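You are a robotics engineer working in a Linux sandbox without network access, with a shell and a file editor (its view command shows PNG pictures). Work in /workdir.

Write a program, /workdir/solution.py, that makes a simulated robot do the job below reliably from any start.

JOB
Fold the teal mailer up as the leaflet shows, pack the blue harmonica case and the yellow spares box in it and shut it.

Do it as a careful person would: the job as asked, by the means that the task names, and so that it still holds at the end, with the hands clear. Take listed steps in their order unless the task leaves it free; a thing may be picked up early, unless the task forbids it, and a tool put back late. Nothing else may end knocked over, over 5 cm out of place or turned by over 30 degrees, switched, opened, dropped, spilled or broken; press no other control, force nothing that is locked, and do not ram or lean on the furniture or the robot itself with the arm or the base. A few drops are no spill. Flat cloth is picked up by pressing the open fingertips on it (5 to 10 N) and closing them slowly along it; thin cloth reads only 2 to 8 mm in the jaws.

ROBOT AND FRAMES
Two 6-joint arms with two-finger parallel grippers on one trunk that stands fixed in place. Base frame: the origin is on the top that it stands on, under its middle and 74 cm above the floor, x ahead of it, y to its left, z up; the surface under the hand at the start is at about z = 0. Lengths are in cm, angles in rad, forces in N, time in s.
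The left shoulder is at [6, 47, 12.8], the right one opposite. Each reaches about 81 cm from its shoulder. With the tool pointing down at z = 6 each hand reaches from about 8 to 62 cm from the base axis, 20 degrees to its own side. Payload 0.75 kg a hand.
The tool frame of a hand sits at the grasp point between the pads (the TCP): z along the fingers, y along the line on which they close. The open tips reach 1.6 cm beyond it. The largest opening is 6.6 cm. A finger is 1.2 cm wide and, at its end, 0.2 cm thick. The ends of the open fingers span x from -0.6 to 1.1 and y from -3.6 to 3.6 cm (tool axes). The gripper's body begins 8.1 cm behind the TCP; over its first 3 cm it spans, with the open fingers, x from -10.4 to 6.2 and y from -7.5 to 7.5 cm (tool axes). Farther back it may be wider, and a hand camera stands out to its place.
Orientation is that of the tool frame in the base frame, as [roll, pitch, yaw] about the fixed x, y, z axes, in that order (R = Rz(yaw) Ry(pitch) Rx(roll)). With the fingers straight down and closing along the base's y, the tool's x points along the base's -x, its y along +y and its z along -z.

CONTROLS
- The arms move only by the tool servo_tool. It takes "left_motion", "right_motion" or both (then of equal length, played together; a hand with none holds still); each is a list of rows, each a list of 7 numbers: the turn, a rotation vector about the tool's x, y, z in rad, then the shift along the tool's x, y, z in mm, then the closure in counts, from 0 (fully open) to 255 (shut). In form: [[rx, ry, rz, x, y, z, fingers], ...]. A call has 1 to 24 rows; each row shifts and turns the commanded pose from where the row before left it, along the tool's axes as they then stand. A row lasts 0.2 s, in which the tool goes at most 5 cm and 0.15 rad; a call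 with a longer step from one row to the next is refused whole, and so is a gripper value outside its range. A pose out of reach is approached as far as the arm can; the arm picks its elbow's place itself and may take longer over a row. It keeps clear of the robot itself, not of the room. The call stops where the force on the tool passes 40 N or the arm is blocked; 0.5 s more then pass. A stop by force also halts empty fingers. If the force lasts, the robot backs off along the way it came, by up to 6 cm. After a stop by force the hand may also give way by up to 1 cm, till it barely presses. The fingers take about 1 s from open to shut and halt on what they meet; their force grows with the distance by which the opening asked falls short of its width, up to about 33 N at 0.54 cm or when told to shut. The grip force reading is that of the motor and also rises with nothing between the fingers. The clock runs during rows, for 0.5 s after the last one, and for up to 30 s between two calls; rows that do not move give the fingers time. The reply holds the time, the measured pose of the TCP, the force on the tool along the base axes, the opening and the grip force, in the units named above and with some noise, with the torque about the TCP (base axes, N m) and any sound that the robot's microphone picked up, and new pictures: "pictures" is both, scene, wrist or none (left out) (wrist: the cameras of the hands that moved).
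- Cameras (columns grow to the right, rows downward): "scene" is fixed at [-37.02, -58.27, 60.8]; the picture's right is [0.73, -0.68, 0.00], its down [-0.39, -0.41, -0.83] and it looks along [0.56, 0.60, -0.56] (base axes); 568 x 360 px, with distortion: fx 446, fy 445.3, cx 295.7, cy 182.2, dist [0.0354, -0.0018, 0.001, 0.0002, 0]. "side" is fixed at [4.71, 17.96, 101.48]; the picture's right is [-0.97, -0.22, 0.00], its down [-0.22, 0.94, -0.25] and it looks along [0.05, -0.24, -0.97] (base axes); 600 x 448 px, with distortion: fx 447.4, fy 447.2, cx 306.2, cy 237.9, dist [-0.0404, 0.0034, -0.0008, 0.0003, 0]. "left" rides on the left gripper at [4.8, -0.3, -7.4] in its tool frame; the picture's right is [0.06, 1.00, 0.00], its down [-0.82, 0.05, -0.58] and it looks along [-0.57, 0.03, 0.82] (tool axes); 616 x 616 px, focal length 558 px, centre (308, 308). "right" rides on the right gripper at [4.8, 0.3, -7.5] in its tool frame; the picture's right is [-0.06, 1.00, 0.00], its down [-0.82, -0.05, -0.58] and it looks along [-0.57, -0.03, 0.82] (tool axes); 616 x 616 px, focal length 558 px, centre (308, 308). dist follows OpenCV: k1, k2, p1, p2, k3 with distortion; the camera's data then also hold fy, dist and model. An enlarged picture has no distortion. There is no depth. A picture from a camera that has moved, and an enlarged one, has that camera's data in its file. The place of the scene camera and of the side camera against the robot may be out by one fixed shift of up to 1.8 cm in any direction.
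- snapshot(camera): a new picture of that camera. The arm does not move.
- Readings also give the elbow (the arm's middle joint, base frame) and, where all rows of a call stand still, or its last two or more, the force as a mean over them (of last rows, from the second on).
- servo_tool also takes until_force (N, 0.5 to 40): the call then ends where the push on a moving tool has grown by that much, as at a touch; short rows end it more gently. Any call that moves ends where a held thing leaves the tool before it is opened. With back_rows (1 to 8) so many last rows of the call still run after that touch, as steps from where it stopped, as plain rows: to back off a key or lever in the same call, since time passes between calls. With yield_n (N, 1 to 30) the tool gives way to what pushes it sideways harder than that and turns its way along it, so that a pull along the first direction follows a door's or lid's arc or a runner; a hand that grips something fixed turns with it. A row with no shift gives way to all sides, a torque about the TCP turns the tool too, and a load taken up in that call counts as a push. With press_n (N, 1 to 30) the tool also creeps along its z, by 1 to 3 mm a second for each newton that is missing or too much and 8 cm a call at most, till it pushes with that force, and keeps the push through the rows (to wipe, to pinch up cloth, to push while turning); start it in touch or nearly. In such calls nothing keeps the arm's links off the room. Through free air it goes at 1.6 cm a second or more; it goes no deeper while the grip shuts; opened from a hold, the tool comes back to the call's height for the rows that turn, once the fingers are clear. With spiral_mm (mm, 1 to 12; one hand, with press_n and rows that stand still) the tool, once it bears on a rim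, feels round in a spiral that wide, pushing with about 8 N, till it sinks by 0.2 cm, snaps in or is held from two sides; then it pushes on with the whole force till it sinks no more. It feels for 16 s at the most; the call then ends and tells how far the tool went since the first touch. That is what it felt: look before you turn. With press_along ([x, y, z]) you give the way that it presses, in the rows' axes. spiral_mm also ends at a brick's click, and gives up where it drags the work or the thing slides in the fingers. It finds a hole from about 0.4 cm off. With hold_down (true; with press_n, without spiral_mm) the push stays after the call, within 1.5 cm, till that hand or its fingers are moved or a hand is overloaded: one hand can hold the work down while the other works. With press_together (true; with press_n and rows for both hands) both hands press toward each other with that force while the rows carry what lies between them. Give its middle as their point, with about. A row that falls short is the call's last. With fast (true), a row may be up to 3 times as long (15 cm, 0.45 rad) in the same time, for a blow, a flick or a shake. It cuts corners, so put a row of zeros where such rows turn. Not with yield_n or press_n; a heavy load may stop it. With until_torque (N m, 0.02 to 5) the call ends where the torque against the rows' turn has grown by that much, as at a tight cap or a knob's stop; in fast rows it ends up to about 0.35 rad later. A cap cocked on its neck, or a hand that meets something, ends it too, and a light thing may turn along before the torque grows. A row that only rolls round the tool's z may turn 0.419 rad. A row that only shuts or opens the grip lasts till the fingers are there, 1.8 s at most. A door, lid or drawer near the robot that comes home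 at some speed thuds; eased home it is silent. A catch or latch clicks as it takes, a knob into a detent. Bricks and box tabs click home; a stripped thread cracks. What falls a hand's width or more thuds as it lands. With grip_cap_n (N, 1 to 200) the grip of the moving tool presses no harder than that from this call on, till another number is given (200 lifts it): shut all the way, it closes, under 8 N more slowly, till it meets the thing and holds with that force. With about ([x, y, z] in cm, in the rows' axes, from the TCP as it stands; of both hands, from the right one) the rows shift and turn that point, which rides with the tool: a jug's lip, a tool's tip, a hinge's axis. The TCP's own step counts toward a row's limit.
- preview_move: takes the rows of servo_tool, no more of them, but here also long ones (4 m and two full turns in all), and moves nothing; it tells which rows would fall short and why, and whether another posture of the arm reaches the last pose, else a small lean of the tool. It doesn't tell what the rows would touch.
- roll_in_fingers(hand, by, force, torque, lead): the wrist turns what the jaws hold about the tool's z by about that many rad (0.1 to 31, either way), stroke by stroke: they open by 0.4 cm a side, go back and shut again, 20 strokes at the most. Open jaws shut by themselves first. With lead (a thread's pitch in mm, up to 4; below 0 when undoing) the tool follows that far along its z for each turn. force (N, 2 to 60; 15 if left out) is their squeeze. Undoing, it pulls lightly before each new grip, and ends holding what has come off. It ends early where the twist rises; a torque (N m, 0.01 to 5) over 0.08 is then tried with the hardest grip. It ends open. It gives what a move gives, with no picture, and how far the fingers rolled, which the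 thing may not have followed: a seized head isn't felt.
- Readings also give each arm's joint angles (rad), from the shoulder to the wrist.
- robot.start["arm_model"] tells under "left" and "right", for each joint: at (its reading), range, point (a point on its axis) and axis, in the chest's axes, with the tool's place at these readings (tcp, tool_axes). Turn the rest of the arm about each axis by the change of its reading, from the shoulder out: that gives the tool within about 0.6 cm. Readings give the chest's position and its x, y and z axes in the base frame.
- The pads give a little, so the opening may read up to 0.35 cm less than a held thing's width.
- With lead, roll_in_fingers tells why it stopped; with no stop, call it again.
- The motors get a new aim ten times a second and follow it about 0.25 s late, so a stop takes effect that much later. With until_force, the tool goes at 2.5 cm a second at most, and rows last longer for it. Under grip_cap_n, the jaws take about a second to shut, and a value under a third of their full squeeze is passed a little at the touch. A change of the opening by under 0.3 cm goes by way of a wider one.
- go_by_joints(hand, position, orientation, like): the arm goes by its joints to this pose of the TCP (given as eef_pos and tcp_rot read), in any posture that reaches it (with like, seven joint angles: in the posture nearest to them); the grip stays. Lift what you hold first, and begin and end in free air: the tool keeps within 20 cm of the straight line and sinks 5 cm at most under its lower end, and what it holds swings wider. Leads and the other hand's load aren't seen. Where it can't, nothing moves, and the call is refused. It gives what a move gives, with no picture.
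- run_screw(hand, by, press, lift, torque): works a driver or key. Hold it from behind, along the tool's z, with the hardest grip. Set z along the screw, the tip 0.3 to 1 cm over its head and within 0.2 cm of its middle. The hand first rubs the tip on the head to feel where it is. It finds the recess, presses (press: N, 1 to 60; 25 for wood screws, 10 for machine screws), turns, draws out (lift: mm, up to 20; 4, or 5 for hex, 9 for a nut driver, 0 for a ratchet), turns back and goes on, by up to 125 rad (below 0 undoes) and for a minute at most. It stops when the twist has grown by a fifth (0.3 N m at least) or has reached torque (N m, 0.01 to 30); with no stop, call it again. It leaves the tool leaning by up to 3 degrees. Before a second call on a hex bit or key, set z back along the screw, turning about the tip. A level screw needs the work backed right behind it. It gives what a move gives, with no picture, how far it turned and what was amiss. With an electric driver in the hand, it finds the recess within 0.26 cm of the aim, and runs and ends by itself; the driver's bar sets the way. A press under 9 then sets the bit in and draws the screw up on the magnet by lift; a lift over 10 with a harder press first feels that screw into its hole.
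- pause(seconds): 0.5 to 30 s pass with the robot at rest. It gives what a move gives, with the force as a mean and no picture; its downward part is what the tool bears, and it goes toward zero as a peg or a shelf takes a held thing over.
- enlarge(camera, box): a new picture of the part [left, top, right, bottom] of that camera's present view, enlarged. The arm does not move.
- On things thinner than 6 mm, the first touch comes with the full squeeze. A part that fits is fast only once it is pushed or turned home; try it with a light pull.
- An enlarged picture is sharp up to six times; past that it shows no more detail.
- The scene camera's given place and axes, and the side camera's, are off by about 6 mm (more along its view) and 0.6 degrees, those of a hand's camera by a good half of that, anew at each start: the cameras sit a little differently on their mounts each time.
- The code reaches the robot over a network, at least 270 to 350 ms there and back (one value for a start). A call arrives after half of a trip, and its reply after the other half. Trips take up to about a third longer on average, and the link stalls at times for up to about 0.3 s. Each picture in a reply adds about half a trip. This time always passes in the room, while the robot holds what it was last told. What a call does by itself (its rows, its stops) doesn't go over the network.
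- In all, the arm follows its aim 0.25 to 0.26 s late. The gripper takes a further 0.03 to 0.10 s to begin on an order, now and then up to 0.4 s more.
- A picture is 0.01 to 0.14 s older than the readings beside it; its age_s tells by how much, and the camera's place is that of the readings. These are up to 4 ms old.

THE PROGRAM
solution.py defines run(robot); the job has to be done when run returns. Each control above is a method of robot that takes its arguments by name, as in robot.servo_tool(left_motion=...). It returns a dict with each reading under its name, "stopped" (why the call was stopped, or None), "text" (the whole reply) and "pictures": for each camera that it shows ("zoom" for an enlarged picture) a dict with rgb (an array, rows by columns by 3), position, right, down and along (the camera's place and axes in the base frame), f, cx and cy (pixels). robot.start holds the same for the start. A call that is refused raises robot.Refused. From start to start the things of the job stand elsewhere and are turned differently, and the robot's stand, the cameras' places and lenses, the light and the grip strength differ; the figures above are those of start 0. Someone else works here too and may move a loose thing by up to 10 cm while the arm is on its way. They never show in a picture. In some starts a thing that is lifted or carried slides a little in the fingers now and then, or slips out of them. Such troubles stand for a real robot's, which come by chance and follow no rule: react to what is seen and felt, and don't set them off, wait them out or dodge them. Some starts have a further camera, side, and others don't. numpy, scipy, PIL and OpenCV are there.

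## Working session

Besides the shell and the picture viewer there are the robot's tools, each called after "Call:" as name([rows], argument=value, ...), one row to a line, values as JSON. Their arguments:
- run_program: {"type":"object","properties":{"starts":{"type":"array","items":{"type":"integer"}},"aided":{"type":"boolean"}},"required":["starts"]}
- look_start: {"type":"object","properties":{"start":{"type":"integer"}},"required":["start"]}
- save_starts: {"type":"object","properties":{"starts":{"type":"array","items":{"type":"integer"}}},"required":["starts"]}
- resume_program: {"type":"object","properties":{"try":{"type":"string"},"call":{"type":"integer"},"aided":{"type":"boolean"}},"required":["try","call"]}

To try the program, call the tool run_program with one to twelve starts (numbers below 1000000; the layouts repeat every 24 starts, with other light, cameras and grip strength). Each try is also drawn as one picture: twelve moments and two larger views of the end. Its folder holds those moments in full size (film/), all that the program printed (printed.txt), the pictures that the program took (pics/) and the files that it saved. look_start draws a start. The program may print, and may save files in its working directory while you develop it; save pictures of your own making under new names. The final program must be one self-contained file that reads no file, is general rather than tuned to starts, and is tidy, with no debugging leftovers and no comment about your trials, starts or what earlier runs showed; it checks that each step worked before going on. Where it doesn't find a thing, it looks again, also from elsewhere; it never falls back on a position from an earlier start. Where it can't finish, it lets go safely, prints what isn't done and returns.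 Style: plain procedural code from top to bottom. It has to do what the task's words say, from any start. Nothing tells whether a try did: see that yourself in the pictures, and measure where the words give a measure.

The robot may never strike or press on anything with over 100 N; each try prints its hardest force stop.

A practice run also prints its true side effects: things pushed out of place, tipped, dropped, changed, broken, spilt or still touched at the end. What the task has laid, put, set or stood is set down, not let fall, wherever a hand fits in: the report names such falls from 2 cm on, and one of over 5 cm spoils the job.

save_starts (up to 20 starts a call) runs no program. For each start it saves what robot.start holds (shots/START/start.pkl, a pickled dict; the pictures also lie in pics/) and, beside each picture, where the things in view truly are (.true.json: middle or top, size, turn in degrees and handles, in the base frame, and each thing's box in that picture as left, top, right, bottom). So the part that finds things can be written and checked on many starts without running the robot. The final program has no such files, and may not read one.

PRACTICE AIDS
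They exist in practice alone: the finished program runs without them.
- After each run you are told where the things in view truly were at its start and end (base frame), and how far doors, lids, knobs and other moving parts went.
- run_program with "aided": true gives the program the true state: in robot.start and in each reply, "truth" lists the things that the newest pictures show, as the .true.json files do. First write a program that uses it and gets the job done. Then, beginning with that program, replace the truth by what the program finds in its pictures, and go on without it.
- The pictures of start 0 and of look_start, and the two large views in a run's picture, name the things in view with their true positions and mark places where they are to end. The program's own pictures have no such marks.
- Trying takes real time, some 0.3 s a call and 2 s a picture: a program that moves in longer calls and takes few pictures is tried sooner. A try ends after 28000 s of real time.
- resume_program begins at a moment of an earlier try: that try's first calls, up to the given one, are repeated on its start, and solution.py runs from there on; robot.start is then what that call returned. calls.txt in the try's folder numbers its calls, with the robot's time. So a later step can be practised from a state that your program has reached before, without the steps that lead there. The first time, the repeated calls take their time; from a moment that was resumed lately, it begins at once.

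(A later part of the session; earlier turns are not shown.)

```bash
cd /workdir && cat src/f_start.py src/g_hold.py
```

```text
# ---------------------------------------------------------------- finding the blank

# Views from which each arm's errors show best: spot on the blank, lean of the tool, distance of the camera.
SURVEY = {'right': [((7, -13), (-180, 40, -90), 32), ((13, -10), (-75, 90, 30), 32), ((7, 13), (-135, 70, 30), 26),
                    ((7, -13), (0, 50, 150), 20), ((7, 13), (-30, 50, 150), 32), ((22, 0), (-105, 30, 180), 32)],
          'left': [((13, 10), (90, 30, -150), 32), ((7, -13), (75, 40, 120), 32), ((7, 13), (45, 40, 90), 32),
                   ((7, 13), (75, 70, -60), 26), ((7, 13), (135, 50, -90), 32), ((7, 13), (90, 70, 30), 32)]}
BENCH = np.array([(x, y, 0.) for x in range(-8, 40) for y in range(-46, 46)])


def aim_camera(hand, point, R, distance):
    place, axes = MOUNT[hand]
    return point - R @ (place + distance * axes[:, 2]), R, OPEN, np.zeros(3)


def park(robot, hand):
    s = SIDE[hand]
    travel(robot, hand, (vec(27, 28 * s - 9, 19), lean(90 * s, 80, 0), OPEN, np.zeros(3)))


def search_blank(views):
    """Try the flat blank, turned every way, on the teal that the views show on the bench."""
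    teal = sum(pixels_of(view['teal'], np.nan_to_num(project(view, KNOWN, BENCH)[0], nan=-9)) for view in views) > 0.5
    if teal.sum() < 200:
        return False
    KNOWN['place'] = np.median(BENCH[teal], axis=0)
    spreads = {'place': vec(4, 4, 12)}
    tries = [climb(lambda x: card_votes(views, varied(spreads, x)), vec(-1.5 * cosd(a), -1.5 * sind(a), a / 12),
                   (1, 0.5, 0.25)) for a in range(-180, 180, 30)]
    x, area = max(tries, key=lambda found: found[1])
    KNOWN.update(varied(spreads, x))
    return area > 400


def calibrate(views):
    """Fit the arms' and the cameras' errors together with the flat blank's place."""
    for hand in HANDS:
        fit_fingers(hand, [view for view in views if view['camera'] == hand])
    spreads = {'place': vec(3, 3, 3), **{hand + ' arm': np.repeat((0.025, 0.25), (6, 3)) for hand in HANDS}}
    close = [view for view in views if view['camera'] in HANDS]
    x = climb(lambda x: card_votes(close, varied(spreads, x)) - 5 * x @ x, np.zeros(21), (1, 0.5, 0.25))[0]
    spreads.update({camera + ' camera': np.repeat((0.1, 0.006) if camera in HANDS else (1.3, 0.01), 3) for camera in CAMERAS})
    fitting, seen = fit_edges(views, spreads, np.r_[x, np.zeros(6 * len(CAMERAS))], (4, 3, 2, 2, 1.5, 1, 0.7, 0.5, 0.4, 0.4))
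    return fitting > max(400, 0.85 * seen)


def find_mailer(robot):
    fixed = [camera for camera in CAMERAS if camera not in HANDS]
    for attempt in range(3):
        for hand in HANDS:
            park(robot, hand)
        if not search_blank([take_view(robot, camera, BENCH) for camera in (CAMERAS if attempt else fixed)]):
            continue
        views = []
        for hand, survey in SURVEY.items():
            B, origin = box_frame()
            for spot, leaning, distance in survey:
                aim = aim_camera(hand, origin + B @ vec(*spot, 0), lean(*leaning), distance)
                if clearances(hand, [aim])[0] > 2:
                    travel(robot, hand, aim)
                    views.append(take_view(robot, hand, None))
            park(robot, hand)
        if calibrate(views + all_views(robot, card_points())):
            return
    raise Failed('the flat mailer is not to be seen clearly')


# ---------------------------------------------------------------- holding the card and lifting its flaps

END = {'back': 1, 'front': -1}


def pin(robot, hand, spot, R, opening):
    """Press the card onto the bench at that spot."""
    travel(robot, hand, aim_at((*spot, 1.5), R, opening))
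    settle(robot, hand, within=0.4)
    move(robot, {hand: [aim_at((*spot, 0.35), R, opening, (0, 0, -force)) for force in (0, 11)]}, speed=3)


def slide(robot, hand, place, *folds):
    move(robot, {hand: [carried(hand, place)]}, speed=6)
    KNOWN['place'] = vec(*place)
    look(robot, *folds)


def flap_aim(flap, angle, beyond, elevation, opening, up=0.0, force=0):
    """The outer fingertip that far beyond the free edge of a flap (crease point, direction, length, tool's roll)."""
    crease, azimuth, length, roll = flap
    R = lean(azimuth, elevation, roll)
    way = vec(cosd(azimuth) * cosd(angle), sind(azimuth) * cosd(angle), sind(angle))
    return aim_at(vec(*crease, 0.05 + up) + (length + beyond) * way, R, opening, (0, 0, -force), -np.sign(R[2, 1]))


def shut(aim):
    return aim[0], aim[1], 0.0, aim[3]


def pry(robot, hand, flap):
    """Press one fingertip against the edge of a flat flap and swing it up, so that it stays a little raised."""
    travel(robot, hand, flap_aim(flap, 0, 0.7, 80, OPEN, 3))
    move(robot, {hand: [flap_aim(flap, 0, 0.7, 80, OPEN, 1)]})
    settle(robot, hand, within=0.25)
    move(robot, {hand: [flap_aim(flap, 0, 0.7, 80, OPEN, 0, 3), flap_aim(flap, 0, -0.1, 80, OPEN, 0, 2)]}, speed=3)
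    move(robot, {hand: [shut(flap_aim(flap, 0, -0.3, 80, 5, 0, 2))] * 2}, speed=1, grip_cap_n=6)
    if width(hand) < 3.8:
        move(robot, {hand: [flap_aim(flap, 0, 1, 80, OPEN, 0.5)] * 3}, speed=3, grip_cap_n=200)
        return
    move(robot, {hand: [shut(flap_aim(flap, a, a / 150 - 0.35, 80, 5)) for a in (3, 12, 24, 36, 48, 50, 50, 50)]})
    move(robot, {hand: [flap_aim(flap, 50, 0.7, 80, OPEN)] * 2}, speed=5, grip_cap_n=200)


def pick_up_flap(robot, hand, flap, pinch):
    """Pry the flap, slip a finger under it, raise it and pinch it."""
    for _ in range(4):
        pry(robot, hand, flap)
        move(robot, {hand: [flap_aim(flap, 0, 1.1, 48, OPEN, up) for up in (3, 0.45)]}, by_joints=True)
        settle(robot, hand, within=0.25)
        under = [flap_aim(flap, a, -1.1, 48, OPEN, 0.45 * (a == 0)) for a in (0, 20, 35, 48)]
        if move(robot, {hand: under + [flap_aim(flap, 48, -2.4, 50, 3.5)]}, speed=4):
            move(robot, {hand: pinch()}, speed=3)
            if width(hand) > 0.1:
                return
        look(robot)
    raise Failed('a flap does not come up from the bench')


# ---------------------------------------------------------------- front and back walls

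def square_up(robot):
    """Drag the blank to where both hands reach it, clear of the robot's feet."""
    R, place = lean(-90, 80, 0), (9, -16.5, 0)
    approach(robot, lambda: {'right': aim_at((7.5, 0, 3), R, OPEN)})
    pin(robot, 'right', (7.5, 0), R, OPEN)
    for _ in range(4):
        slide(robot, 'right', place)
        if np.all(np.abs(KNOWN['place'] - place) < (1, 1, 4)):
            return
    need(np.all(np.abs(KNOWN['place'] - place) < (3, 3, 12)), 'the blank does not slide')


def ear_grip(wall, ear, slant=40, opening=0.0, finger=0):
    """The left hand on the left back ear, with the back wall and the ear at those angles."""
    R, t = panel_frames({'back': wall, 'left back ear': ear})['left back ear']
    return aim_at(t + R @ (9, 12.8, -0.25 * abs(finger)), R @ lean(90 - slant, 0, 90), opening, finger=finger)


def raise_back_wall(robot):
    """Lift the wall by its ear, carry the blank forward by it, and bend the wall far over so that it stays up."""
    pin(robot, 'right', (9.5, -5), lean(-90, 65, 0), OPEN)
    travel(robot, 'left', aim_at((9, 17, 8), lean(90, 65, 90), OPEN))
    look(robot)
    under = -np.sign(lean(90, 45, 90)[2, 1])
    pick_up_flap(robot, 'left', ((9, EAR_V), 90, 5.2, 90), lambda: [ear_grip(0, 55, 0, 3.5, under)]
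                 + [ear_grip(0, 55, 40, w, under) for w in (3.5, 2.5, 1.5, 0.6)] + [ear_grip(0, 55)] * 3)
    travel(robot, 'right', aim_at((12, -19, 7), lean(-60, 60, 0), OPEN))
    move(robot, {'left': [ear_grip(a, 55 - a / 6.5) for a in range(5, 66, 5)]}, speed=4)

    KNOWN['place'] = led_to = vec(27.3, -18, 6)
    move(robot, {'left': [ear_grip(65, ear) for ear in range(45, -1, -5)], 'right': [shifted('right', (0, -2, 6))]}, speed=8)
    swung = lambda a, opening=0: ear_grip(a, np.interp(a, (65, 90, 110, 130, 150), (0, -15, -32, -45, -50)), 40, opening)
    move(robot, {'left': [swung(a) for a in range(68, 161, 4)]}, speed=5)
    KNOWN.update({'back': 143, 'left back ear': -40, 'place': led_to + (-2.8, 0.6, -11)})
    look(robot, 'back', 'left back ear')
    need(width('left') > 0.1 and KNOWN['back'] > 120, 'the back wall slipped from the fingers')

    behind = lambda a, up: aim_at(on_panel('back', {'back': a}, (HALF_U + 5.8, -4, -0.25)) + (0, 0, up), lean(-60, 65, -30))
    travel(robot, 'right', behind(KNOWN['back'] - 2, 2))
    move(robot, {'right': [behind(157, 0)]}, speed=3)
    robot.pause(seconds=3)
    move(robot, {'right': [behind(143, 3)]}, speed=6)
    pin(robot, 'right', (1, -17.3), lean(-55, 52, 0), 0)

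    lies_at = KNOWN['place']
    KNOWN['place'] = led_to + 0.36 * (lies_at - led_to)
    move(robot, {'left': [swung(a) for a in range(152, 127, -4)]}, speed=5, grip_cap_n=10)
    move(robot, {'left': [swung(a) for a in range(124, 107, -4)]}, speed=5, grip_cap_n=4)
    easing = [swung(a, w) for a, w in ((106, 0.6), (102, 1), (98, 1.5), (94, 2), (90, 3), (90, 4))]
    move(robot, {'left': easing + [drawn_back(easing[-1], 5)]}, speed=5, grip_cap_n=200)
    KNOWN.update({'back': 86, 'left back ear': -10, 'place': lies_at})
    look(robot, 'back', 'left back ear')
    need(KNOWN['back'] > 70, 'the back wall does not stay up')


def front_push(angle, force=0, gap=0.0):
    """The right hand's shut tips on the outside of the front wall, just below its edge."""
    way, steep = lambda a: vec(-cosd(a), 0, sind(a)), max(angle, 95)
    point = (-HALF_U, 7, CARD / 2) + WALL * way(angle) - 1.2 * way(steep) + (0.3 + gap) * way(steep - 90)
    return aim_at(point, lean(240, 65, 120), 0, force * way(angle + 90))


def raise_front_wall(robot):
    low = lambda u, v, z, force=0: aim_at((u, v, z), lean(88, 40, 0), OPEN, (0, 0, -force))
    move(robot, {'left': [low(4.5, 13, 3.5), low(3.3, 9.8, 0.9)]}, speed=6)
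    settle(robot, 'left', within=0.3)
    move(robot, {'left': [low(2.5, 9.8, 0.7), low(2.5, 9.8, 0.35), low(2.5, 9.8, 0.35, 11)]}, speed=3)
    look(robot)
    for _ in range(4):
        pry(robot, 'right', ((-HALF_U, 7.5), 180, WALL, 90))
        KNOWN['front'] = 20
        look(robot, 'front')
        if KNOWN['front'] > 13:
            break
    need(KNOWN['front'] > 13, 'the front wall does not come up from the bench')
    pin(robot, 'left', (0, 16.6), lean(90, 48, 0), OPEN)
    for _ in range(3):
        start = int(KNOWN['front'])
        travel(robot, 'right', front_push(start + 7, gap=2))
        move(robot, {'right': [front_push(start - 11, gap=0.7)]}, speed=6)
        settle(robot, 'right', within=0.3)
        if move(robot, {'right': [front_push(a) for a in range(start - 3, 150, 5)] + [front_push(150, 12)]}, speed=6):
            robot.pause(seconds=6)
            move(robot, {'right': [front_push(a) for a in range(150, 84, -10)] + [front_push(80, gap=1.5)]}, speed=8)
            KNOWN['front'] = 87
        look(robot, 'front')
        if KNOWN['front'] > 74:
            return
    raise Failed('the front wall does not stay up')


# ---------------------------------------------------------------- ears and side walls

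# The tool's lean while it sweeps an ear in, at the ear's angles -30, 5, 40, 75, 110 and 150.
SWEEP = {'left back': [(70, 45, -40), (90, 40, -15), (95, 45, 0), (95, 50, 20), (120, 50, 10), (140, 50, -10)],
         'left front': [(135, 65, 30), (130, 55, 35), (145, 50, 10), (130, 50, 35), (120, 50, 45), (120, 60, 55)],
         'right back': [(-100, 45, 40), (-90, 35, 10), (-85, 35, 10), (-100, 35, 0), (-110, 35, -15), (-120, 35, -15)],
         'right front': [(-85, 45, 15), (-85, 40, 5), (-90, 40, -15), (-90, 40, -10), (-95, 35, -20), (-85, 32, -30)]}


def ear_push(hand, wall, angle):
    ear = f'{hand} {wall} ear'
    R = lean(*[np.interp(angle, (-30, 5, 40, 75, 110, 150), column) for column in zip(*SWEEP[f'{hand} {wall}'])])
    height = np.interp(angle, (35, 95), (2, 3.5))
    return aim_at(on_panel(ear, {ear: angle}, (END[wall] * (HALF_U + height), SIDE[hand] * (EAR_V + 3.9), -0.5)), R)


def fold_ear(robot, hand, wall):
    ear = f'{hand} {wall} ear'
    for _ in range(3):
        start = int(KNOWN[ear]) - 30
        travel(robot, hand, ear_push(hand, wall, start - (20 if ear == 'right front ear' else 0)))
        move(robot, {hand: [ear_push(hand, wall, a) for a in (*range(start, 150, 10), 150)]}, speed=6)
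        robot.pause(seconds=3)
        move(robot, {hand: [ear_push(hand, wall, a) for a in range(140, 59, -20)]}, speed=8)
        KNOWN[ear] = 82
        look(robot, ear, wall)
        if KNOWN[ear] > 62:
            return
    raise Failed(f'the {ear} does not stay in')


def side_grip(hand, outer, bend, opening=0.0):
    """The hand on the inner wall's end; while it is open, its lower finger lies against the card."""
    s, folds = SIDE[hand], {hand + ' outer': outer, hand + ' top': bend / 2, hand + ' inner': bend / 2}
    R, loose = lean(90 * s, outer + bend, 90 * s), opening > 0
    return aim_at(on_panel(hand + ' inner', folds, (-3, 23.1 * s, -0.25 * loose)), R, opening, finger=-np.sign(R[2, 1]) * loose)


def lift_side(robot, hand):
    """Bend the flat side up far enough for a finger to get behind it."""
    s = SIDE[hand]
    pick_up_flap(robot, hand, ((-3, 18.3 * s), 90 * s, 7.35, 90 * s),
                 lambda: [side_grip(hand, 0, 50, w) for w in (3.5, 2.5, 1.5, 0.6, 0, 0, 0)])
    move(robot, {hand: [side_grip(hand, a, 50 - a / 2) for a in (*range(5, 70, 5), *[70] * 10)]}, speed=6)
    tip, R, _, push = side_grip(hand, 45, 22)
    lowering = [side_grip(hand, 60, 18), side_grip(hand, 50, 20)] + [(tip, R, w, push) for w in (0, 2.5, 2.5, 2.5)]
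    move(robot, {hand: lowering + [drawn_back(lowering[-1], 4)]}, speed=6)
    KNOWN.update({hand + ' outer': 38, hand + ' top': 20})
    look(robot, hand + ' outer', hand + ' top')
    need(KNOWN[hand + ' outer'] > 20, f'the {hand} side does not stay raised')


def nudge_back_wall(robot):
    """Set the back wall upright, so that its ear lies low enough for the side to roll over it."""
    behind = lambda a: aim_at(on_panel('back', {'back': a}, (HALF_U + 11.5, 10.5, -0.45)), lean(60, 40, -50))
    for target in (92, 100, 110):
        travel(robot, 'left', behind(min(58, KNOWN['back'] - 15)))
        move(robot, {'left': [behind(75), behind(target)]}, speed=4)
        move(robot, {'left': [behind(70)]}, speed=6)
        KNOWN['back'] = 86
        look(robot, 'back')
        if KNOWN['back'] > 82:
            return


def roll_push(hand, outer, bend, gap=0.25):
    """One fingertip on the inner wall's back as it rolls over; the other finger ends outside the outer wall."""
    s, top = SIDE[hand], min(0.6 * bend, 80)
    folds = {hand + ' outer': outer, hand + ' top': top, hand + ' inner': bend - top}
    point = on_panel(hand + ' inner', folds, (-1.3, s * np.interp(bend, (30, 100, 170), (22.9, 23.5, 24.3)), -gap))
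    R = lean(90 * s, np.interp(outer + bend, (185, 235), (62, 90)), -90 * s)
    return aim_at(point, R, OPEN if bend < 90 else min(OPEN, 10.6 - s * point[1]), finger=-np.sign(s * R[1, 1]))


def wall_foot(hand, z=1.3, opening=0.0, elevation=90):
    s = SIDE[hand]
    return aim_at((-1.3, 10.05 * s, z), lean(90 * s, elevation, -90 * s), opening)


def roll_side(robot, hand):
    """Raise the outer wall, roll the inner one over the ears and squeeze till its tabs are home. Keeps hold."""
    travel(robot, hand, roll_push(hand, KNOWN[hand + ' outer'] - 8, 20, 1))
    move(robot, {hand: [roll_push(hand, a, 20) for a in range(40, 91, 10)]
                 + [roll_push(hand, 90, a) for a in range(30, 101, 10)]}, speed=5)
    move(robot, {hand: [roll_push(hand, 90, a) for a in range(110, 151, 10)]}, speed=3)
    move(robot, {hand: [roll_push(hand, 90, a) for a in range(155, 176, 5)] + [wall_foot(hand)] * 3}, speed=2)
    KNOWN.update({f'{hand} {name}': 90 for name in ('outer', 'top', 'inner', 'back ear', 'front ear')})
    for _ in range(4):
        move(robot, {hand: [wall_foot(hand, 0.9, 0, 97), wall_foot(hand, 0.9)]}, speed=2)
        move(robot, {hand: [wall_foot(hand, 0.9, 5)] * 4})
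        move(robot, {hand: [wall_foot(hand)] * 4})
        if 0.7 < width(hand) < 0.9:
            return
    raise Failed(f'the tabs of the {hand} wall do not go home')


def build_left_wall(robot):
    front = lambda z, opening, out=0: aim_at((-HALF_U - out, -5.5, z), lean(-90, 70, 180), opening)
    travel(robot, 'right', front(9.5, 3.5, 0.6))
    move(robot, {'right': [front(5, 3.5, 0.4), front(4.8, 3.5)]}, speed=6)
    settle(robot, 'right', within=0.2)
    move(robot, {'right': [front(4.8, w) for w in (2.5, 1.5, 0.6, 0, 0)] + [front(4.6, 0)]})
    need(width('right') > 0.1, 'the front wall is not in the fingers')
    KNOWN['front'] = 90
    travel(robot, 'left', aim_at((2, 22, 8), lean(75, 55, 0), OPEN))
    slide(robot, 'right', (23, -16, 0), 'back')
    fold_ear(robot, 'left', 'back')
    fold_ear(robot, 'left', 'front')
    lift_side(robot, 'left')
    nudge_back_wall(robot)
    roll_side(robot, 'left')
    move(robot, {'right': [shifted('right', opening=3.5)] * 4 + [shifted('right', (0, -2, 7), 3.5)]})


def build_right_wall(robot):
    look(robot, 'back', 'front')
    slide(robot, 'left', (26, -3, 6))
    fold_ear(robot, 'right', 'back')
    fold_ear(robot, 'right', 'front')
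    lift_side(robot, 'right')
    slide(robot, 'left', (26, -3, -10))
    roll_side(robot, 'right')
    move(robot, {'left': [wall_foot('left', z, 4) for z in (1.3, 1.3, 1.3, 10)]})
    travel(robot, 'left', aim_at((-6, 18, 12), lean(90, 80, 0), OPEN))
    slide(robot, 'right', (24.5, -3, 0), 'back', 'front')
    move(robot, {'right': [shifted('right', opening=4)] * 3 + [shifted('right', (-0.7, 0, 8.5), 4)]})
```

```bash
cd /workdir && cat src/h_pack.py src/i_lid.py src/z_run.py dev/harness.py mk.sh brief.sh
```

```text
# ---------------------------------------------------------------- packing

# Size, and where it goes in the mailer: u, and how far the tool tips forward there to stay clear of the lid.
GOODS = {'yellow spares box': (vec(16.8, 3.8, 1.8), 3.15, 22), 'blue harmonica case': (vec(17, 4, 2.8), -1.1, 0)}
CUBE = np.array([np.roll([(a, b, c) for a, b in oblong(-0.5, 0.5, -0.5, 0.5)], axis, 1)
                 for axis in range(3) for c in (-0.5, 0.5)]) + (0, 0, 0.5)


def colour_of(name, view):
    r, g, b = cv2.GaussianBlur(view['rgb'].astype(np.float32), (0, 0), 1).transpose(2, 0, 1)
    if name.startswith('yellow'):
        return (g - b > 0.42 * (g + b + 15)) & (r > g) & (r < 1.7 * g)
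    return (b - r > 0.12 * (b + r + 15)) & (b > 1.15 * g)


def goods_faces(name, place):
    B, origin = box_frame(place)
    return list(origin + (0, 0, 0.35) + CUBE * GOODS[name][0] @ B.T)


def fit_goods(name, views, guesses):
    """The place (x, y, heading) at which the thing covers most of its colour, and how much that is, in square cm."""
    middle, rims, votes = vec(*guesses[0][:2], 1.5), card_rims(KNOWN), []
    for view in views:
        hiding = [p for p, _, normal in rims if (normal @ (view['position'] - p[0])) * (normal @ (middle - p[0])) < 0]
        against = (0.2 + 0.8 * (view['teal'] | view['bare'])) * (1 - cover(view, KNOWN, hiding, 1))
        pixel = 2 * np.linalg.norm(view['position'] - middle) / view['f']
        weight = pixel ** 2 * (1 if view['camera'] in HANDS else 0.3)
        votes.append(weight * cv2.resize(np.where(colour_of(name, view), 1, -against), None, None, 0.5, 0.5, cv2.INTER_AREA))
    scale = vec(1, 1, 8)
    score = lambda x: sum(np.sum(vote * cover(view, KNOWN, goods_faces(name, x * scale), 2)) for view, vote in zip(views, votes))
    x, area = climb(score, max((guess / scale for guess in guesses), key=score), (2, 1, 0.5, 0.2, 0.1, 0.05))
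    return x * scale, area


def search_goods(robot, name):
    """Look over the whole bench, with the left hand's camera from one side after the other."""
    for spot, azimuth in (((9, 22), 10), ((18, 15), 60), ((20, 0), 90)):
        travel(robot, 'left', aim_camera('left', vec(*spot, 0), lean(azimuth, 105, 0), 33))
        views = all_views(robot, BENCH)
        seen = sum(pixels_of(colour_of(name, view), np.nan_to_num(project(view, KNOWN, BENCH + (0, 0, 2.5))[0], nan=-9))
                   for view in views)
        crowd = ndimage.gaussian_filter(seen.reshape(len(set(BENCH[:, 0])), -1), 3, mode='constant')
        place, area = fit_goods(name, views, [BENCH[crowd.argmax()] + (0, 0, a) for a in range(0, 180, 15)])
        if area > 20:
            return place
    raise Failed(f'the {name} is not to be seen')


def goods_grip(name, place, tilt, up, opening):
    """The left hand across the thing's middle, tipped along the thing's length."""
    B, origin = box_frame(place)
    R, height = B @ lean(0, 90 - tilt, 0), GOODS[name][0][2]
    return origin + (0, 0, 0.4 + max(0.6, height - 1.6) + up) - 0.35 * R[:, 0], R, opening, np.zeros(3)


def pick_goods(robot, name):
    """Gives the tool's tilt on the thing, or None if it is not in the fingers."""
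    place = search_goods(robot, name)
    for _ in range(4):
        choices = [(place + (0, 0, a), tilt) for tilt in (0, -12, 12) for a in (0, 180)]
        place, tilt = max(choices, key=lambda c: min(clearances('left', [goods_grip(name, *c, 5, OPEN)])[0], 2.5))
        travel(robot, 'left', goods_grip(name, place, tilt, 5, OPEN))
        before, (place, area) = place, fit_goods(name, all_views(robot, np.vstack(goods_faces(name, place))), [place])
        if area < 15:
            return None
        if np.all(np.abs(place - before) < (1, 1, 8)):
            break
    move(robot, {'left': [goods_grip(name, place, tilt, up, 6) for up in (3, 0)]}, speed=6)
    settle(robot, 'left', within=0.2)
    move(robot, {'left': [goods_grip(name, place, tilt, 0, 0)] * 4})
    LAST['carrying'] = 1.4 < width('left') < 4.4
    if LAST['carrying'] and move(robot, {'left': [goods_grip(name, place, tilt, 11, 0)]}, speed=12) and width('left') > 1.4:
        return tilt
    return None


def stow_goods(robot, name, tilt):
    (_, breadth, height), u, tip_over = GOODS[name]
    held_at = max(0.6, height - 1.6)
    down = CARD + held_at * cosd(tip_over) + breadth / 2 * sind(tip_over)
    inside = lambda u, z, a, opening=0: aim_at((u, 0, z), turn_y(-np.radians(a)) @ lean(90, 90 - tilt, 0), opening)
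    if not move(robot, {'left': [aim_at((-5, 8, 13), lean(90, 90 - tilt, 0))]}, by_joints=True):
        return False
    look(robot)
    move(robot, {'left': [inside(-2.8, 11, 0)]})
    settle(robot, 'left', within=0.2)
    entry = -2.2 + 0.14 * tip_over, 7, tip_over
    if width('left') < 1.4 or not move(robot, {'left': [inside(*entry), inside(u - 0.4, down + 1.5, tip_over)]}, speed=6):
        return False
    settle(robot, 'left')
    move(robot, {'left': [inside(u, down, tip_over)]}, speed=3)
    settle(robot, 'left', within=0.3)
    move(robot, {'left': [inside(u - 0.01 * tip_over, down, tip_over, breadth + 0.6)] * 4})
    move(robot, {'left': [inside(*entry, breadth + 0.6), inside(-2.8, 10, 0, breadth + 0.6), inside(-2.8, 13, 0, OPEN)]}, speed=8)
    look(robot)
    B, origin = box_frame()
    place, area = fit_goods(name, LAST['views'], [origin + B @ (u, 0, 0) + (0, 0, KNOWN['place'][2] + 90)])
    return area > 10 and np.all(np.abs((place - origin)[:2] @ B[:2, :2]) < (4.5, 1.5))


def pack_goods(robot):
    travel(robot, 'right', aim_at((3, -25, 9), lean(-90, 70, 0), OPEN))
    for name in GOODS:
        for _ in range(4):
            tilt = pick_goods(robot, name)
            stowed = tilt is not None and stow_goods(robot, name, tilt)
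            LAST['carrying'] = False
            if stowed:
                break
        need(stowed, f'the {name} does not get into the mailer')


# ---------------------------------------------------------------- the lid

def wall_grip(hand, z, opening):
    s = SIDE[hand]
    return aim_at((-1.4 - 0.36 * z, 10 * s, z), turn_y(np.radians(-20)) @ lean(90 * s, 90, -90 * s), opening)


def hold_side_wall(robot, hand):
    approach(robot, lambda: {hand: wall_grip(hand, 9.5, 3.2)})
    settle(robot, hand, within=0.3)
    move(robot, {hand: [wall_grip(hand, 4, 3.2)]}, speed=8)
    settle(robot, hand, within=0.2)
    move(robot, {hand: [wall_grip(hand, 4, 0)] * 4})
    need(0.5 < width(hand) < 1.3, f'the {hand} wall is not in the fingers')


def release_side_wall(robot, hand):
    opened = shifted(hand, opening=3.2)
    move(robot, {hand: [opened] * 3 + [drawn_back(opened, 6)]})


def tuck_grip(angle, opening=0.0):
    R, t = panel_frames({'tuck': angle})['tuck']
    return aim_at(t + R @ (TUCK_U + 3, 6.8, 0), R @ lean(90, 0, -90), opening)


def wing_grip(hand, angle, opening=0.0):
    s, (R, t) = SIDE[hand], panel_frames({hand + ' wing': angle})[hand + ' wing']
    slant = np.interp(angle, (50, 105), (34, 42))
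    return aim_at(t + R @ (LID_U + 5.9, s * (LID_V + 4.6), 0), R @ lean(s * slant, 0, 90 * s), opening)


def crease(robot, hand, flap, grip):
    """Pinch a flap of the upright lid and bend it past square; it springs back about half the way."""
    for _ in range(3):
        start = int(KNOWN[flap])
        travel(robot, hand, drawn_back(grip(start, 5), 4.5))
        move(robot, {hand: [grip(start, 5)]}, speed=8)
        settle(robot, hand, within=0.3)
        move(robot, {hand: [grip(start)] * 5})
        if width(hand) > 0.1:
            move(robot, {hand: [grip(a) for a in (*range(start, 106, 5), *[106] * 6)]})
            move(robot, {hand: [grip(a) for a in range(100, 57, -6)]})
            KNOWN[flap] = 54
        opened = shifted(hand, opening=2.5)
        move(robot, {hand: [opened] * 3 + [drawn_back(opened, 5)]})
        look(robot, flap, 'lid')
        if KNOWN[flap] > 35:
            return
    raise Failed(f'the {flap} does not take a crease')


def crease_lid_flaps(robot):
    travel(robot, 'left', drawn_back(tuck_grip(0, 5), 7))
    hold_side_wall(robot, 'right')
    slide(robot, 'right', (24.5, -3, 0), 'lid')
    crease(robot, 'left', 'tuck', tuck_grip)
    crease(robot, 'left', 'left wing', lambda *figures: wing_grip('left', *figures))
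    hold_side_wall(robot, 'left')
    release_side_wall(robot, 'right')
    crease(robot, 'right', 'right wing', lambda *figures: wing_grip('right', *figures))
    release_side_wall(robot, 'left')


def straddle(hand, lid, wing, above=0.0):
    """One fingertip on the outside of the wing, the other on the tuck flap, by which it draws the lid down."""
    s, folds = SIDE[hand], {'lid': lid, hand + ' wing': wing, 'tuck': 55 + lid / 2}
    on_wing = on_panel(hand + ' wing', folds, (LID_U + 7.6, s * (LID_V + 3), -0.2))
    span = on_panel('tuck', folds, (TUCK_U + 2.5, 0, -0.2 - above)) - on_wing
    span[1] = -2.3 * s
    y, outward = unit(span), vec(0, s, lid / 130)
    z = -unit(outward - y * (y @ outward))
    flip = -np.sign(np.cross(y, z)[0])
    R = np.column_stack([flip * np.cross(y, z), flip * y, z])
    return aim_at(on_wing, R, min(OPEN, np.linalg.norm(span) - 0.2), finger=-flip)


def lead_wings_in(robot):
    both = lambda way, speed: move(robot, {hand: [straddle(hand, *step) for step in way] for hand in HANDS}, speed=speed)
    approach(robot, lambda: {hand: drawn_back(straddle(hand, KNOWN['lid'], 55, 1.5), 2.5) for hand in HANDS})
    settle(robot, *HANDS, within=0.3)
    start = int(KNOWN['lid'])
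    both([(start, wing, 1.5) for wing in (55, 70, 85, 100)], 3)
    both([(lid, 102 if lid < 44 else 98) for lid in (*range(start, 58, 4), 58)], 3)
    both([(56, 72), (45, 72, 1.5)], 5)
    move(robot, {hand: [drawn_back(straddle(hand, 40, 72, 1.5), 4)] for hand in HANDS}, speed=5)
    KNOWN.update({'lid': 34, 'left wing': 88, 'right wing': 88})
    look(robot, 'lid', 'tuck', 'left wing', 'right wing')
    need(KNOWN['lid'] > 20 and min(KNOWN['left wing'], KNOWN['right wing']) > 72, 'the wings are not inside')


def closing(angle, radius, finger, slope=38, opening=5.0, force=0):
    """The left hand astride the lid's front edge, with its front (-1) or rear (1) finger there round the lid's hinge."""
    y = vec(cosd(slope), 0, sind(slope))
    z = vec(sind(slope) * cosd(22), -sind(22), -cosd(slope) * cosd(22))
    flip = np.sign(np.cross(y, z)[1])
    R = np.column_stack([flip * np.cross(y, z), flip * y, z])
    point = (HALF_U - radius * sind(angle), 0, WALL + CARD / 2 + radius * cosd(angle))
    return aim_at(point, R, opening, (0, 0, -force), flip * finger)


def shut_lid(robot):
    """With the right hand behind the mailer, one left finger leads the tuck flap in and the other presses the lid."""
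    backing = lambda u: aim_at((u, 0, 6), lean(-55, 50, 0))
    approach(robot, lambda: {'right': backing(8.5), 'left': closing(KNOWN['lid'] + 15, 16, -1)}, 'lid')
    settle(robot, *HANDS, within=0.3)
    move(robot, {'right': [backing(6.3)]}, speed=3)
    leading = [(KNOWN['lid'] + 15, 13.8), *[(a, 10) for a in range(60, 81, 5)], (84, 10.1), (88, 10.3)]
    move(robot, {'left': [closing(*step, -1) for step in leading]}, speed=3)
    pressing = [closing(68, 8, 1, 30, 5.3), closing(72, 8.3, 1, 15, 6)] + [closing(a, 8.7, 1, 15, 6) for a in (78, 84, 90)]
    move(robot, {'left': pressing + [closing(90, 8.7, 1, 15, 6, 10)] * 12}, speed=3)
    move(robot, {hand: [drawn_back(ARM[hand]['aim'], 6)] for hand in HANDS}, speed=6)
    KNOWN.update({'lid': 88, 'tuck': 90})
    for hand in HANDS:
        park(robot, hand)
    look(robot, 'lid', 'tuck', 'left wing', 'right wing')
    need(KNOWN['lid'] > 82 and KNOWN['tuck'] > 75, 'the lid does not stay shut')


# ---------------------------------------------------------------- the job

STEPS = [('find the mailer', find_mailer),
         ('square the blank up', square_up),
         ('raise the back wall', raise_back_wall),
         ('raise the front wall', raise_front_wall),
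         ('build the left wall', build_left_wall),
         ('build the right wall', build_right_wall),
         ('pack the goods', pack_goods),
         ("crease the lid's flaps", crease_lid_flaps),
         ('lead the wings in', lead_wings_in),
         ('shut the lid', shut_lid)]


def let_go(robot):
    for hand in HANDS:
        opened = shifted(hand, opening=min(OPEN, width(hand) + 2))
        move(robot, {hand: [opened] * 4 + [drawn_back(opened, 6)]}, speed=6, grip_cap_n=200)
    for hand in HANDS:
        park(robot, hand)


def run(robot):
    wake(robot)
    for done, (_, step) in enumerate(STEPS):
        try:
            step(robot)
        except (Failed, robot.Refused) as trouble:
            print(f'Stopped: {trouble}. Not done:', ', '.join(what for what, _ in STEPS[done:]))
            let_go(robot)
            return
    print('The mailer is folded, packed and shut.')

# ---- development harness
import pickle, copy, sys, traceback, time
np.set_printoptions(precision=2, suppress=True, linewidth=200)
TRUTH={}; LOG=[]; DEV={}
TN={'back wall':'back','front wall':'front','lid':'lid','tuck flap':'tuck'}
for s_ in HANDS:
    for a_,b_ in (('back ear',)*2,('front ear',)*2,('lid wing','wing'),('outer wall','outer'),('wall top','top'),('inner wall','inner')): TN[f'{s_} {a_}']=f'{s_} {b_}'
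SHORT=lambda n:''.join(w[0] for w in n.split()).upper()
f1=lambda v,d=1:' '.join(f'{x:.{d}f}' for x in v)
def true_state():
    k={n:TRUTH['teal mailer '+a]['now'] for a,n in TN.items() if 'teal mailer '+a in TRUTH}
    if 'teal mailer' in TRUTH: t=TRUTH['teal mailer']; k['place']=vec(*t['centre'][:2],t['yaw']+90.); k['tilt']=(t['tilt'],t['centre'][2])
    for n in GOODS:
        if n in TRUTH: k[n]=vec(*TRUTH[n]['centre'],TRUTH[n]['yaw'],TRUTH[n]['tilt'] or 0)
    return k
def where():
    st=[fr for fr in traceback.extract_stack() if fr.name not in ('play','move','<listcomp>','<dictcomp>','<lambda>','call','where','run','main','<module>','look','wrapped') and fr.filename==where.__code__.co_filename]
    return '/'.join(fr.name for fr in st[-2:])+f':{st[-1].lineno}' if st else ''
def slim(v):
    v={k:x for k,x in v.items() if k not in ('teal','bare','votes')}
    v['rgb']=cv2.imencode('.jpg',v['rgb'],[cv2.IMWRITE_JPEG_QUALITY,95,cv2.IMWRITE_JPEG_SAMPLING_FACTOR,cv2.IMWRITE_JPEG_SAMPLING_FACTOR_444])[1]; return v
class Logged:
    def __init__(s,robot,n=0): s.r=robot; s.start=robot.start; s.Refused=robot.Refused; s.n=n
    def __getattr__(s,name):
        f=getattr(s.r,name)
        def call(**kw):
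            DEV['tag']=tag=where(); s.n+=1
            try: r=f(**kw)
            except s.Refused as e: print(s.n,tag,'REFUSED',e); raise
            if r.get('pictures'):
                TRUTH.update({t['name']:t for t in r.get('truth',[])}); return r
            TRUTH.clear(); LAST.update(r)
            LOG.append(dict(n=s.n,tag=tag,r=r,known=dict(KNOWN),arm=copy.deepcopy(ARM),kw=kw))
            line=f"{s.n} t={r.get('clock')} {tag}"; B,c=box_frame(KNOWN.get('place',(0,0,0)))
            for h in HANDS:
                if h+'_motion' in kw or kw.get('hand')==h:
                    p,R=hand_pose(h); e=B.T@(p-ARM[h]['aim'][0]); p=B.T@(p+0.3*R[:,0]-c)
                    line+=f" | {h[0]} {f1(p,1)} e {f1(e*10,0)} F {f1(r[h+'_ft_force'],0)} w {r[h+'_width']:.2f}"
            line+=' '+' '.join(l for l in r['text'].split('\n') if not l.startswith(('left_','right_','chest','clock','stops so far','left joints','right joints')))
            if not DEV.get('quiet'): print(line)
            return r
        return call
def watch(name,report):
    f=globals()[name]
    def wrapped(*a):
        before=dict(KNOWN); out=f(*a); T=true_state(); tag=where()
        LOG.append(dict(fit=name,tag=tag,before=before,after=dict(KNOWN),truth=T,out=out,aims={h:ARM[h]['aim'] for h in HANDS},args=[[slim(v) for v in x] if isinstance(x,list) and isinstance(x[0],dict) else x for x in a]))
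        print(f'SEE{len(LOG)-1}',tag,report(a,out,T,before)); return out
    globals()[name]=wrapped
def card_report(a,out,T,before):
    s=('' if out else 'BAD ')+f"[{f1(KNOWN['place'])}] d {f1(KNOWN['place']-before['place'])}"+(f" err {f1(KNOWN['place']-T['place'])}" if 'place' in T else '')+f" fit {f1(DEV['fit'],0)}"
    if 'tilt' in T and (T['tilt'][0] or T['tilt'][1]>0.25): s+=f" TILT{T['tilt']}"
    for n in PANELS:
        if len(a)>1 and n in a[1] or n in T and abs(T[n]-KNOWN[n])>6 and not n.endswith(('top','inner')): s+=f" {SHORT(n)}={KNOWN[n]:.0f}/{T.get(n,np.nan):.0f}"
    if len(a)==1: s+=''.join(f"\n  CAL {h} {KNOWN[h+' arm']*np.repeat((57.3,1),(6,3))} {KNOWN[h+' camera']*np.repeat((1,57.3),3)}" for h in HANDS)
    return s
def goods_report(a,out,T,before):
    t=T.get(a[0]); s=f"{a[0][:6]} [{f1(out[0])}] area {out[1]:.0f}"
    if t is not None:
        s+=f" err {f1(out[0][:2]-t[:2])} {(out[0][2]-t[3]+90)%180-90:.0f} z {t[2]} tilt {t[4]}"
        if 'place' in T: B,o=box_frame(T['place']); s+=f" inbox {f1((t[:3]-o)@B)}"
    return s
def _fit_edges(*a,f=fit_edges): DEV['fit']=f(*a); return DEV['fit']
fit_edges=_fit_edges
watch('fit_card',card_report); watch('calibrate',card_report); watch('fit_goods',goods_report)
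def run(robot):
    robot=Logged(robot); first=0
    if RESUME:
        e=[e for e in pickle.load(open(f'/workdir/runs/{RESUME[0]}/log.pkl','rb')) if e.get('mark')==RESUME[1]][-1]
        for k,v in e['state'].items(): globals()[k].update(v)
        LAST.update(robot.start); robot.n=e['n']; LOG.append(e); first=[f.__name__ for _,f in STEPS].index(RESUME[1])+1
    else:
        wake(robot)
        if NOSIDE: CAMERAS.pop('side',None)
    try:
        for _,f in STEPS[first:]:
            f(robot)
            LOG.append(dict(mark=f.__name__,n=robot.n,state=copy.deepcopy({k:globals()[k] for k in ('ARM','KNOWN','CAMERAS')})))
            print(f'=== mark {f.__name__} at call {robot.n}')
            if f.__name__==UNTIL: break
    except Exception as e: print('FAILED',e); traceback.print_exc(file=sys.stdout)
    finally:
        if not DEV.get('dry'): pickle.dump(LOG,open('log.pkl','wb')); print('\n'*3000)
#!/bin/bash
# usage: [UNTIL=step] [NOSIDE=1] mk.sh [run_startN mark]
cd /workdir; (cat src/*.py dev/harness.py; if [ -n "$1" ]; then echo "RESUME=('$1','$2')"; else echo "RESUME=None"; fi; echo "UNTIL='$UNTIL'; NOSIDE=${NOSIDE:-0}") > solution.py
[ -n "$1" ] && grep -H "mark $2 " runs/$1/printed.txt; python3 -c "compile(open('solution.py').read(),'s','exec')"
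#!/bin/bash
# usage: brief.sh N [pattern] -> short logs of the last N tries
for d in $(ls -d /workdir/runs/* | tail -$1); do echo "# $(basename $d)"; grep -E "${2:-SEE|CAL|FAILED|REFUSED|stop|reach|Error|lick|thud}" $d/printed.txt | sed -E 's/(raise|build)_(back|front|left|right)_wall\///' | cut -c1-${W:-170}; done
```

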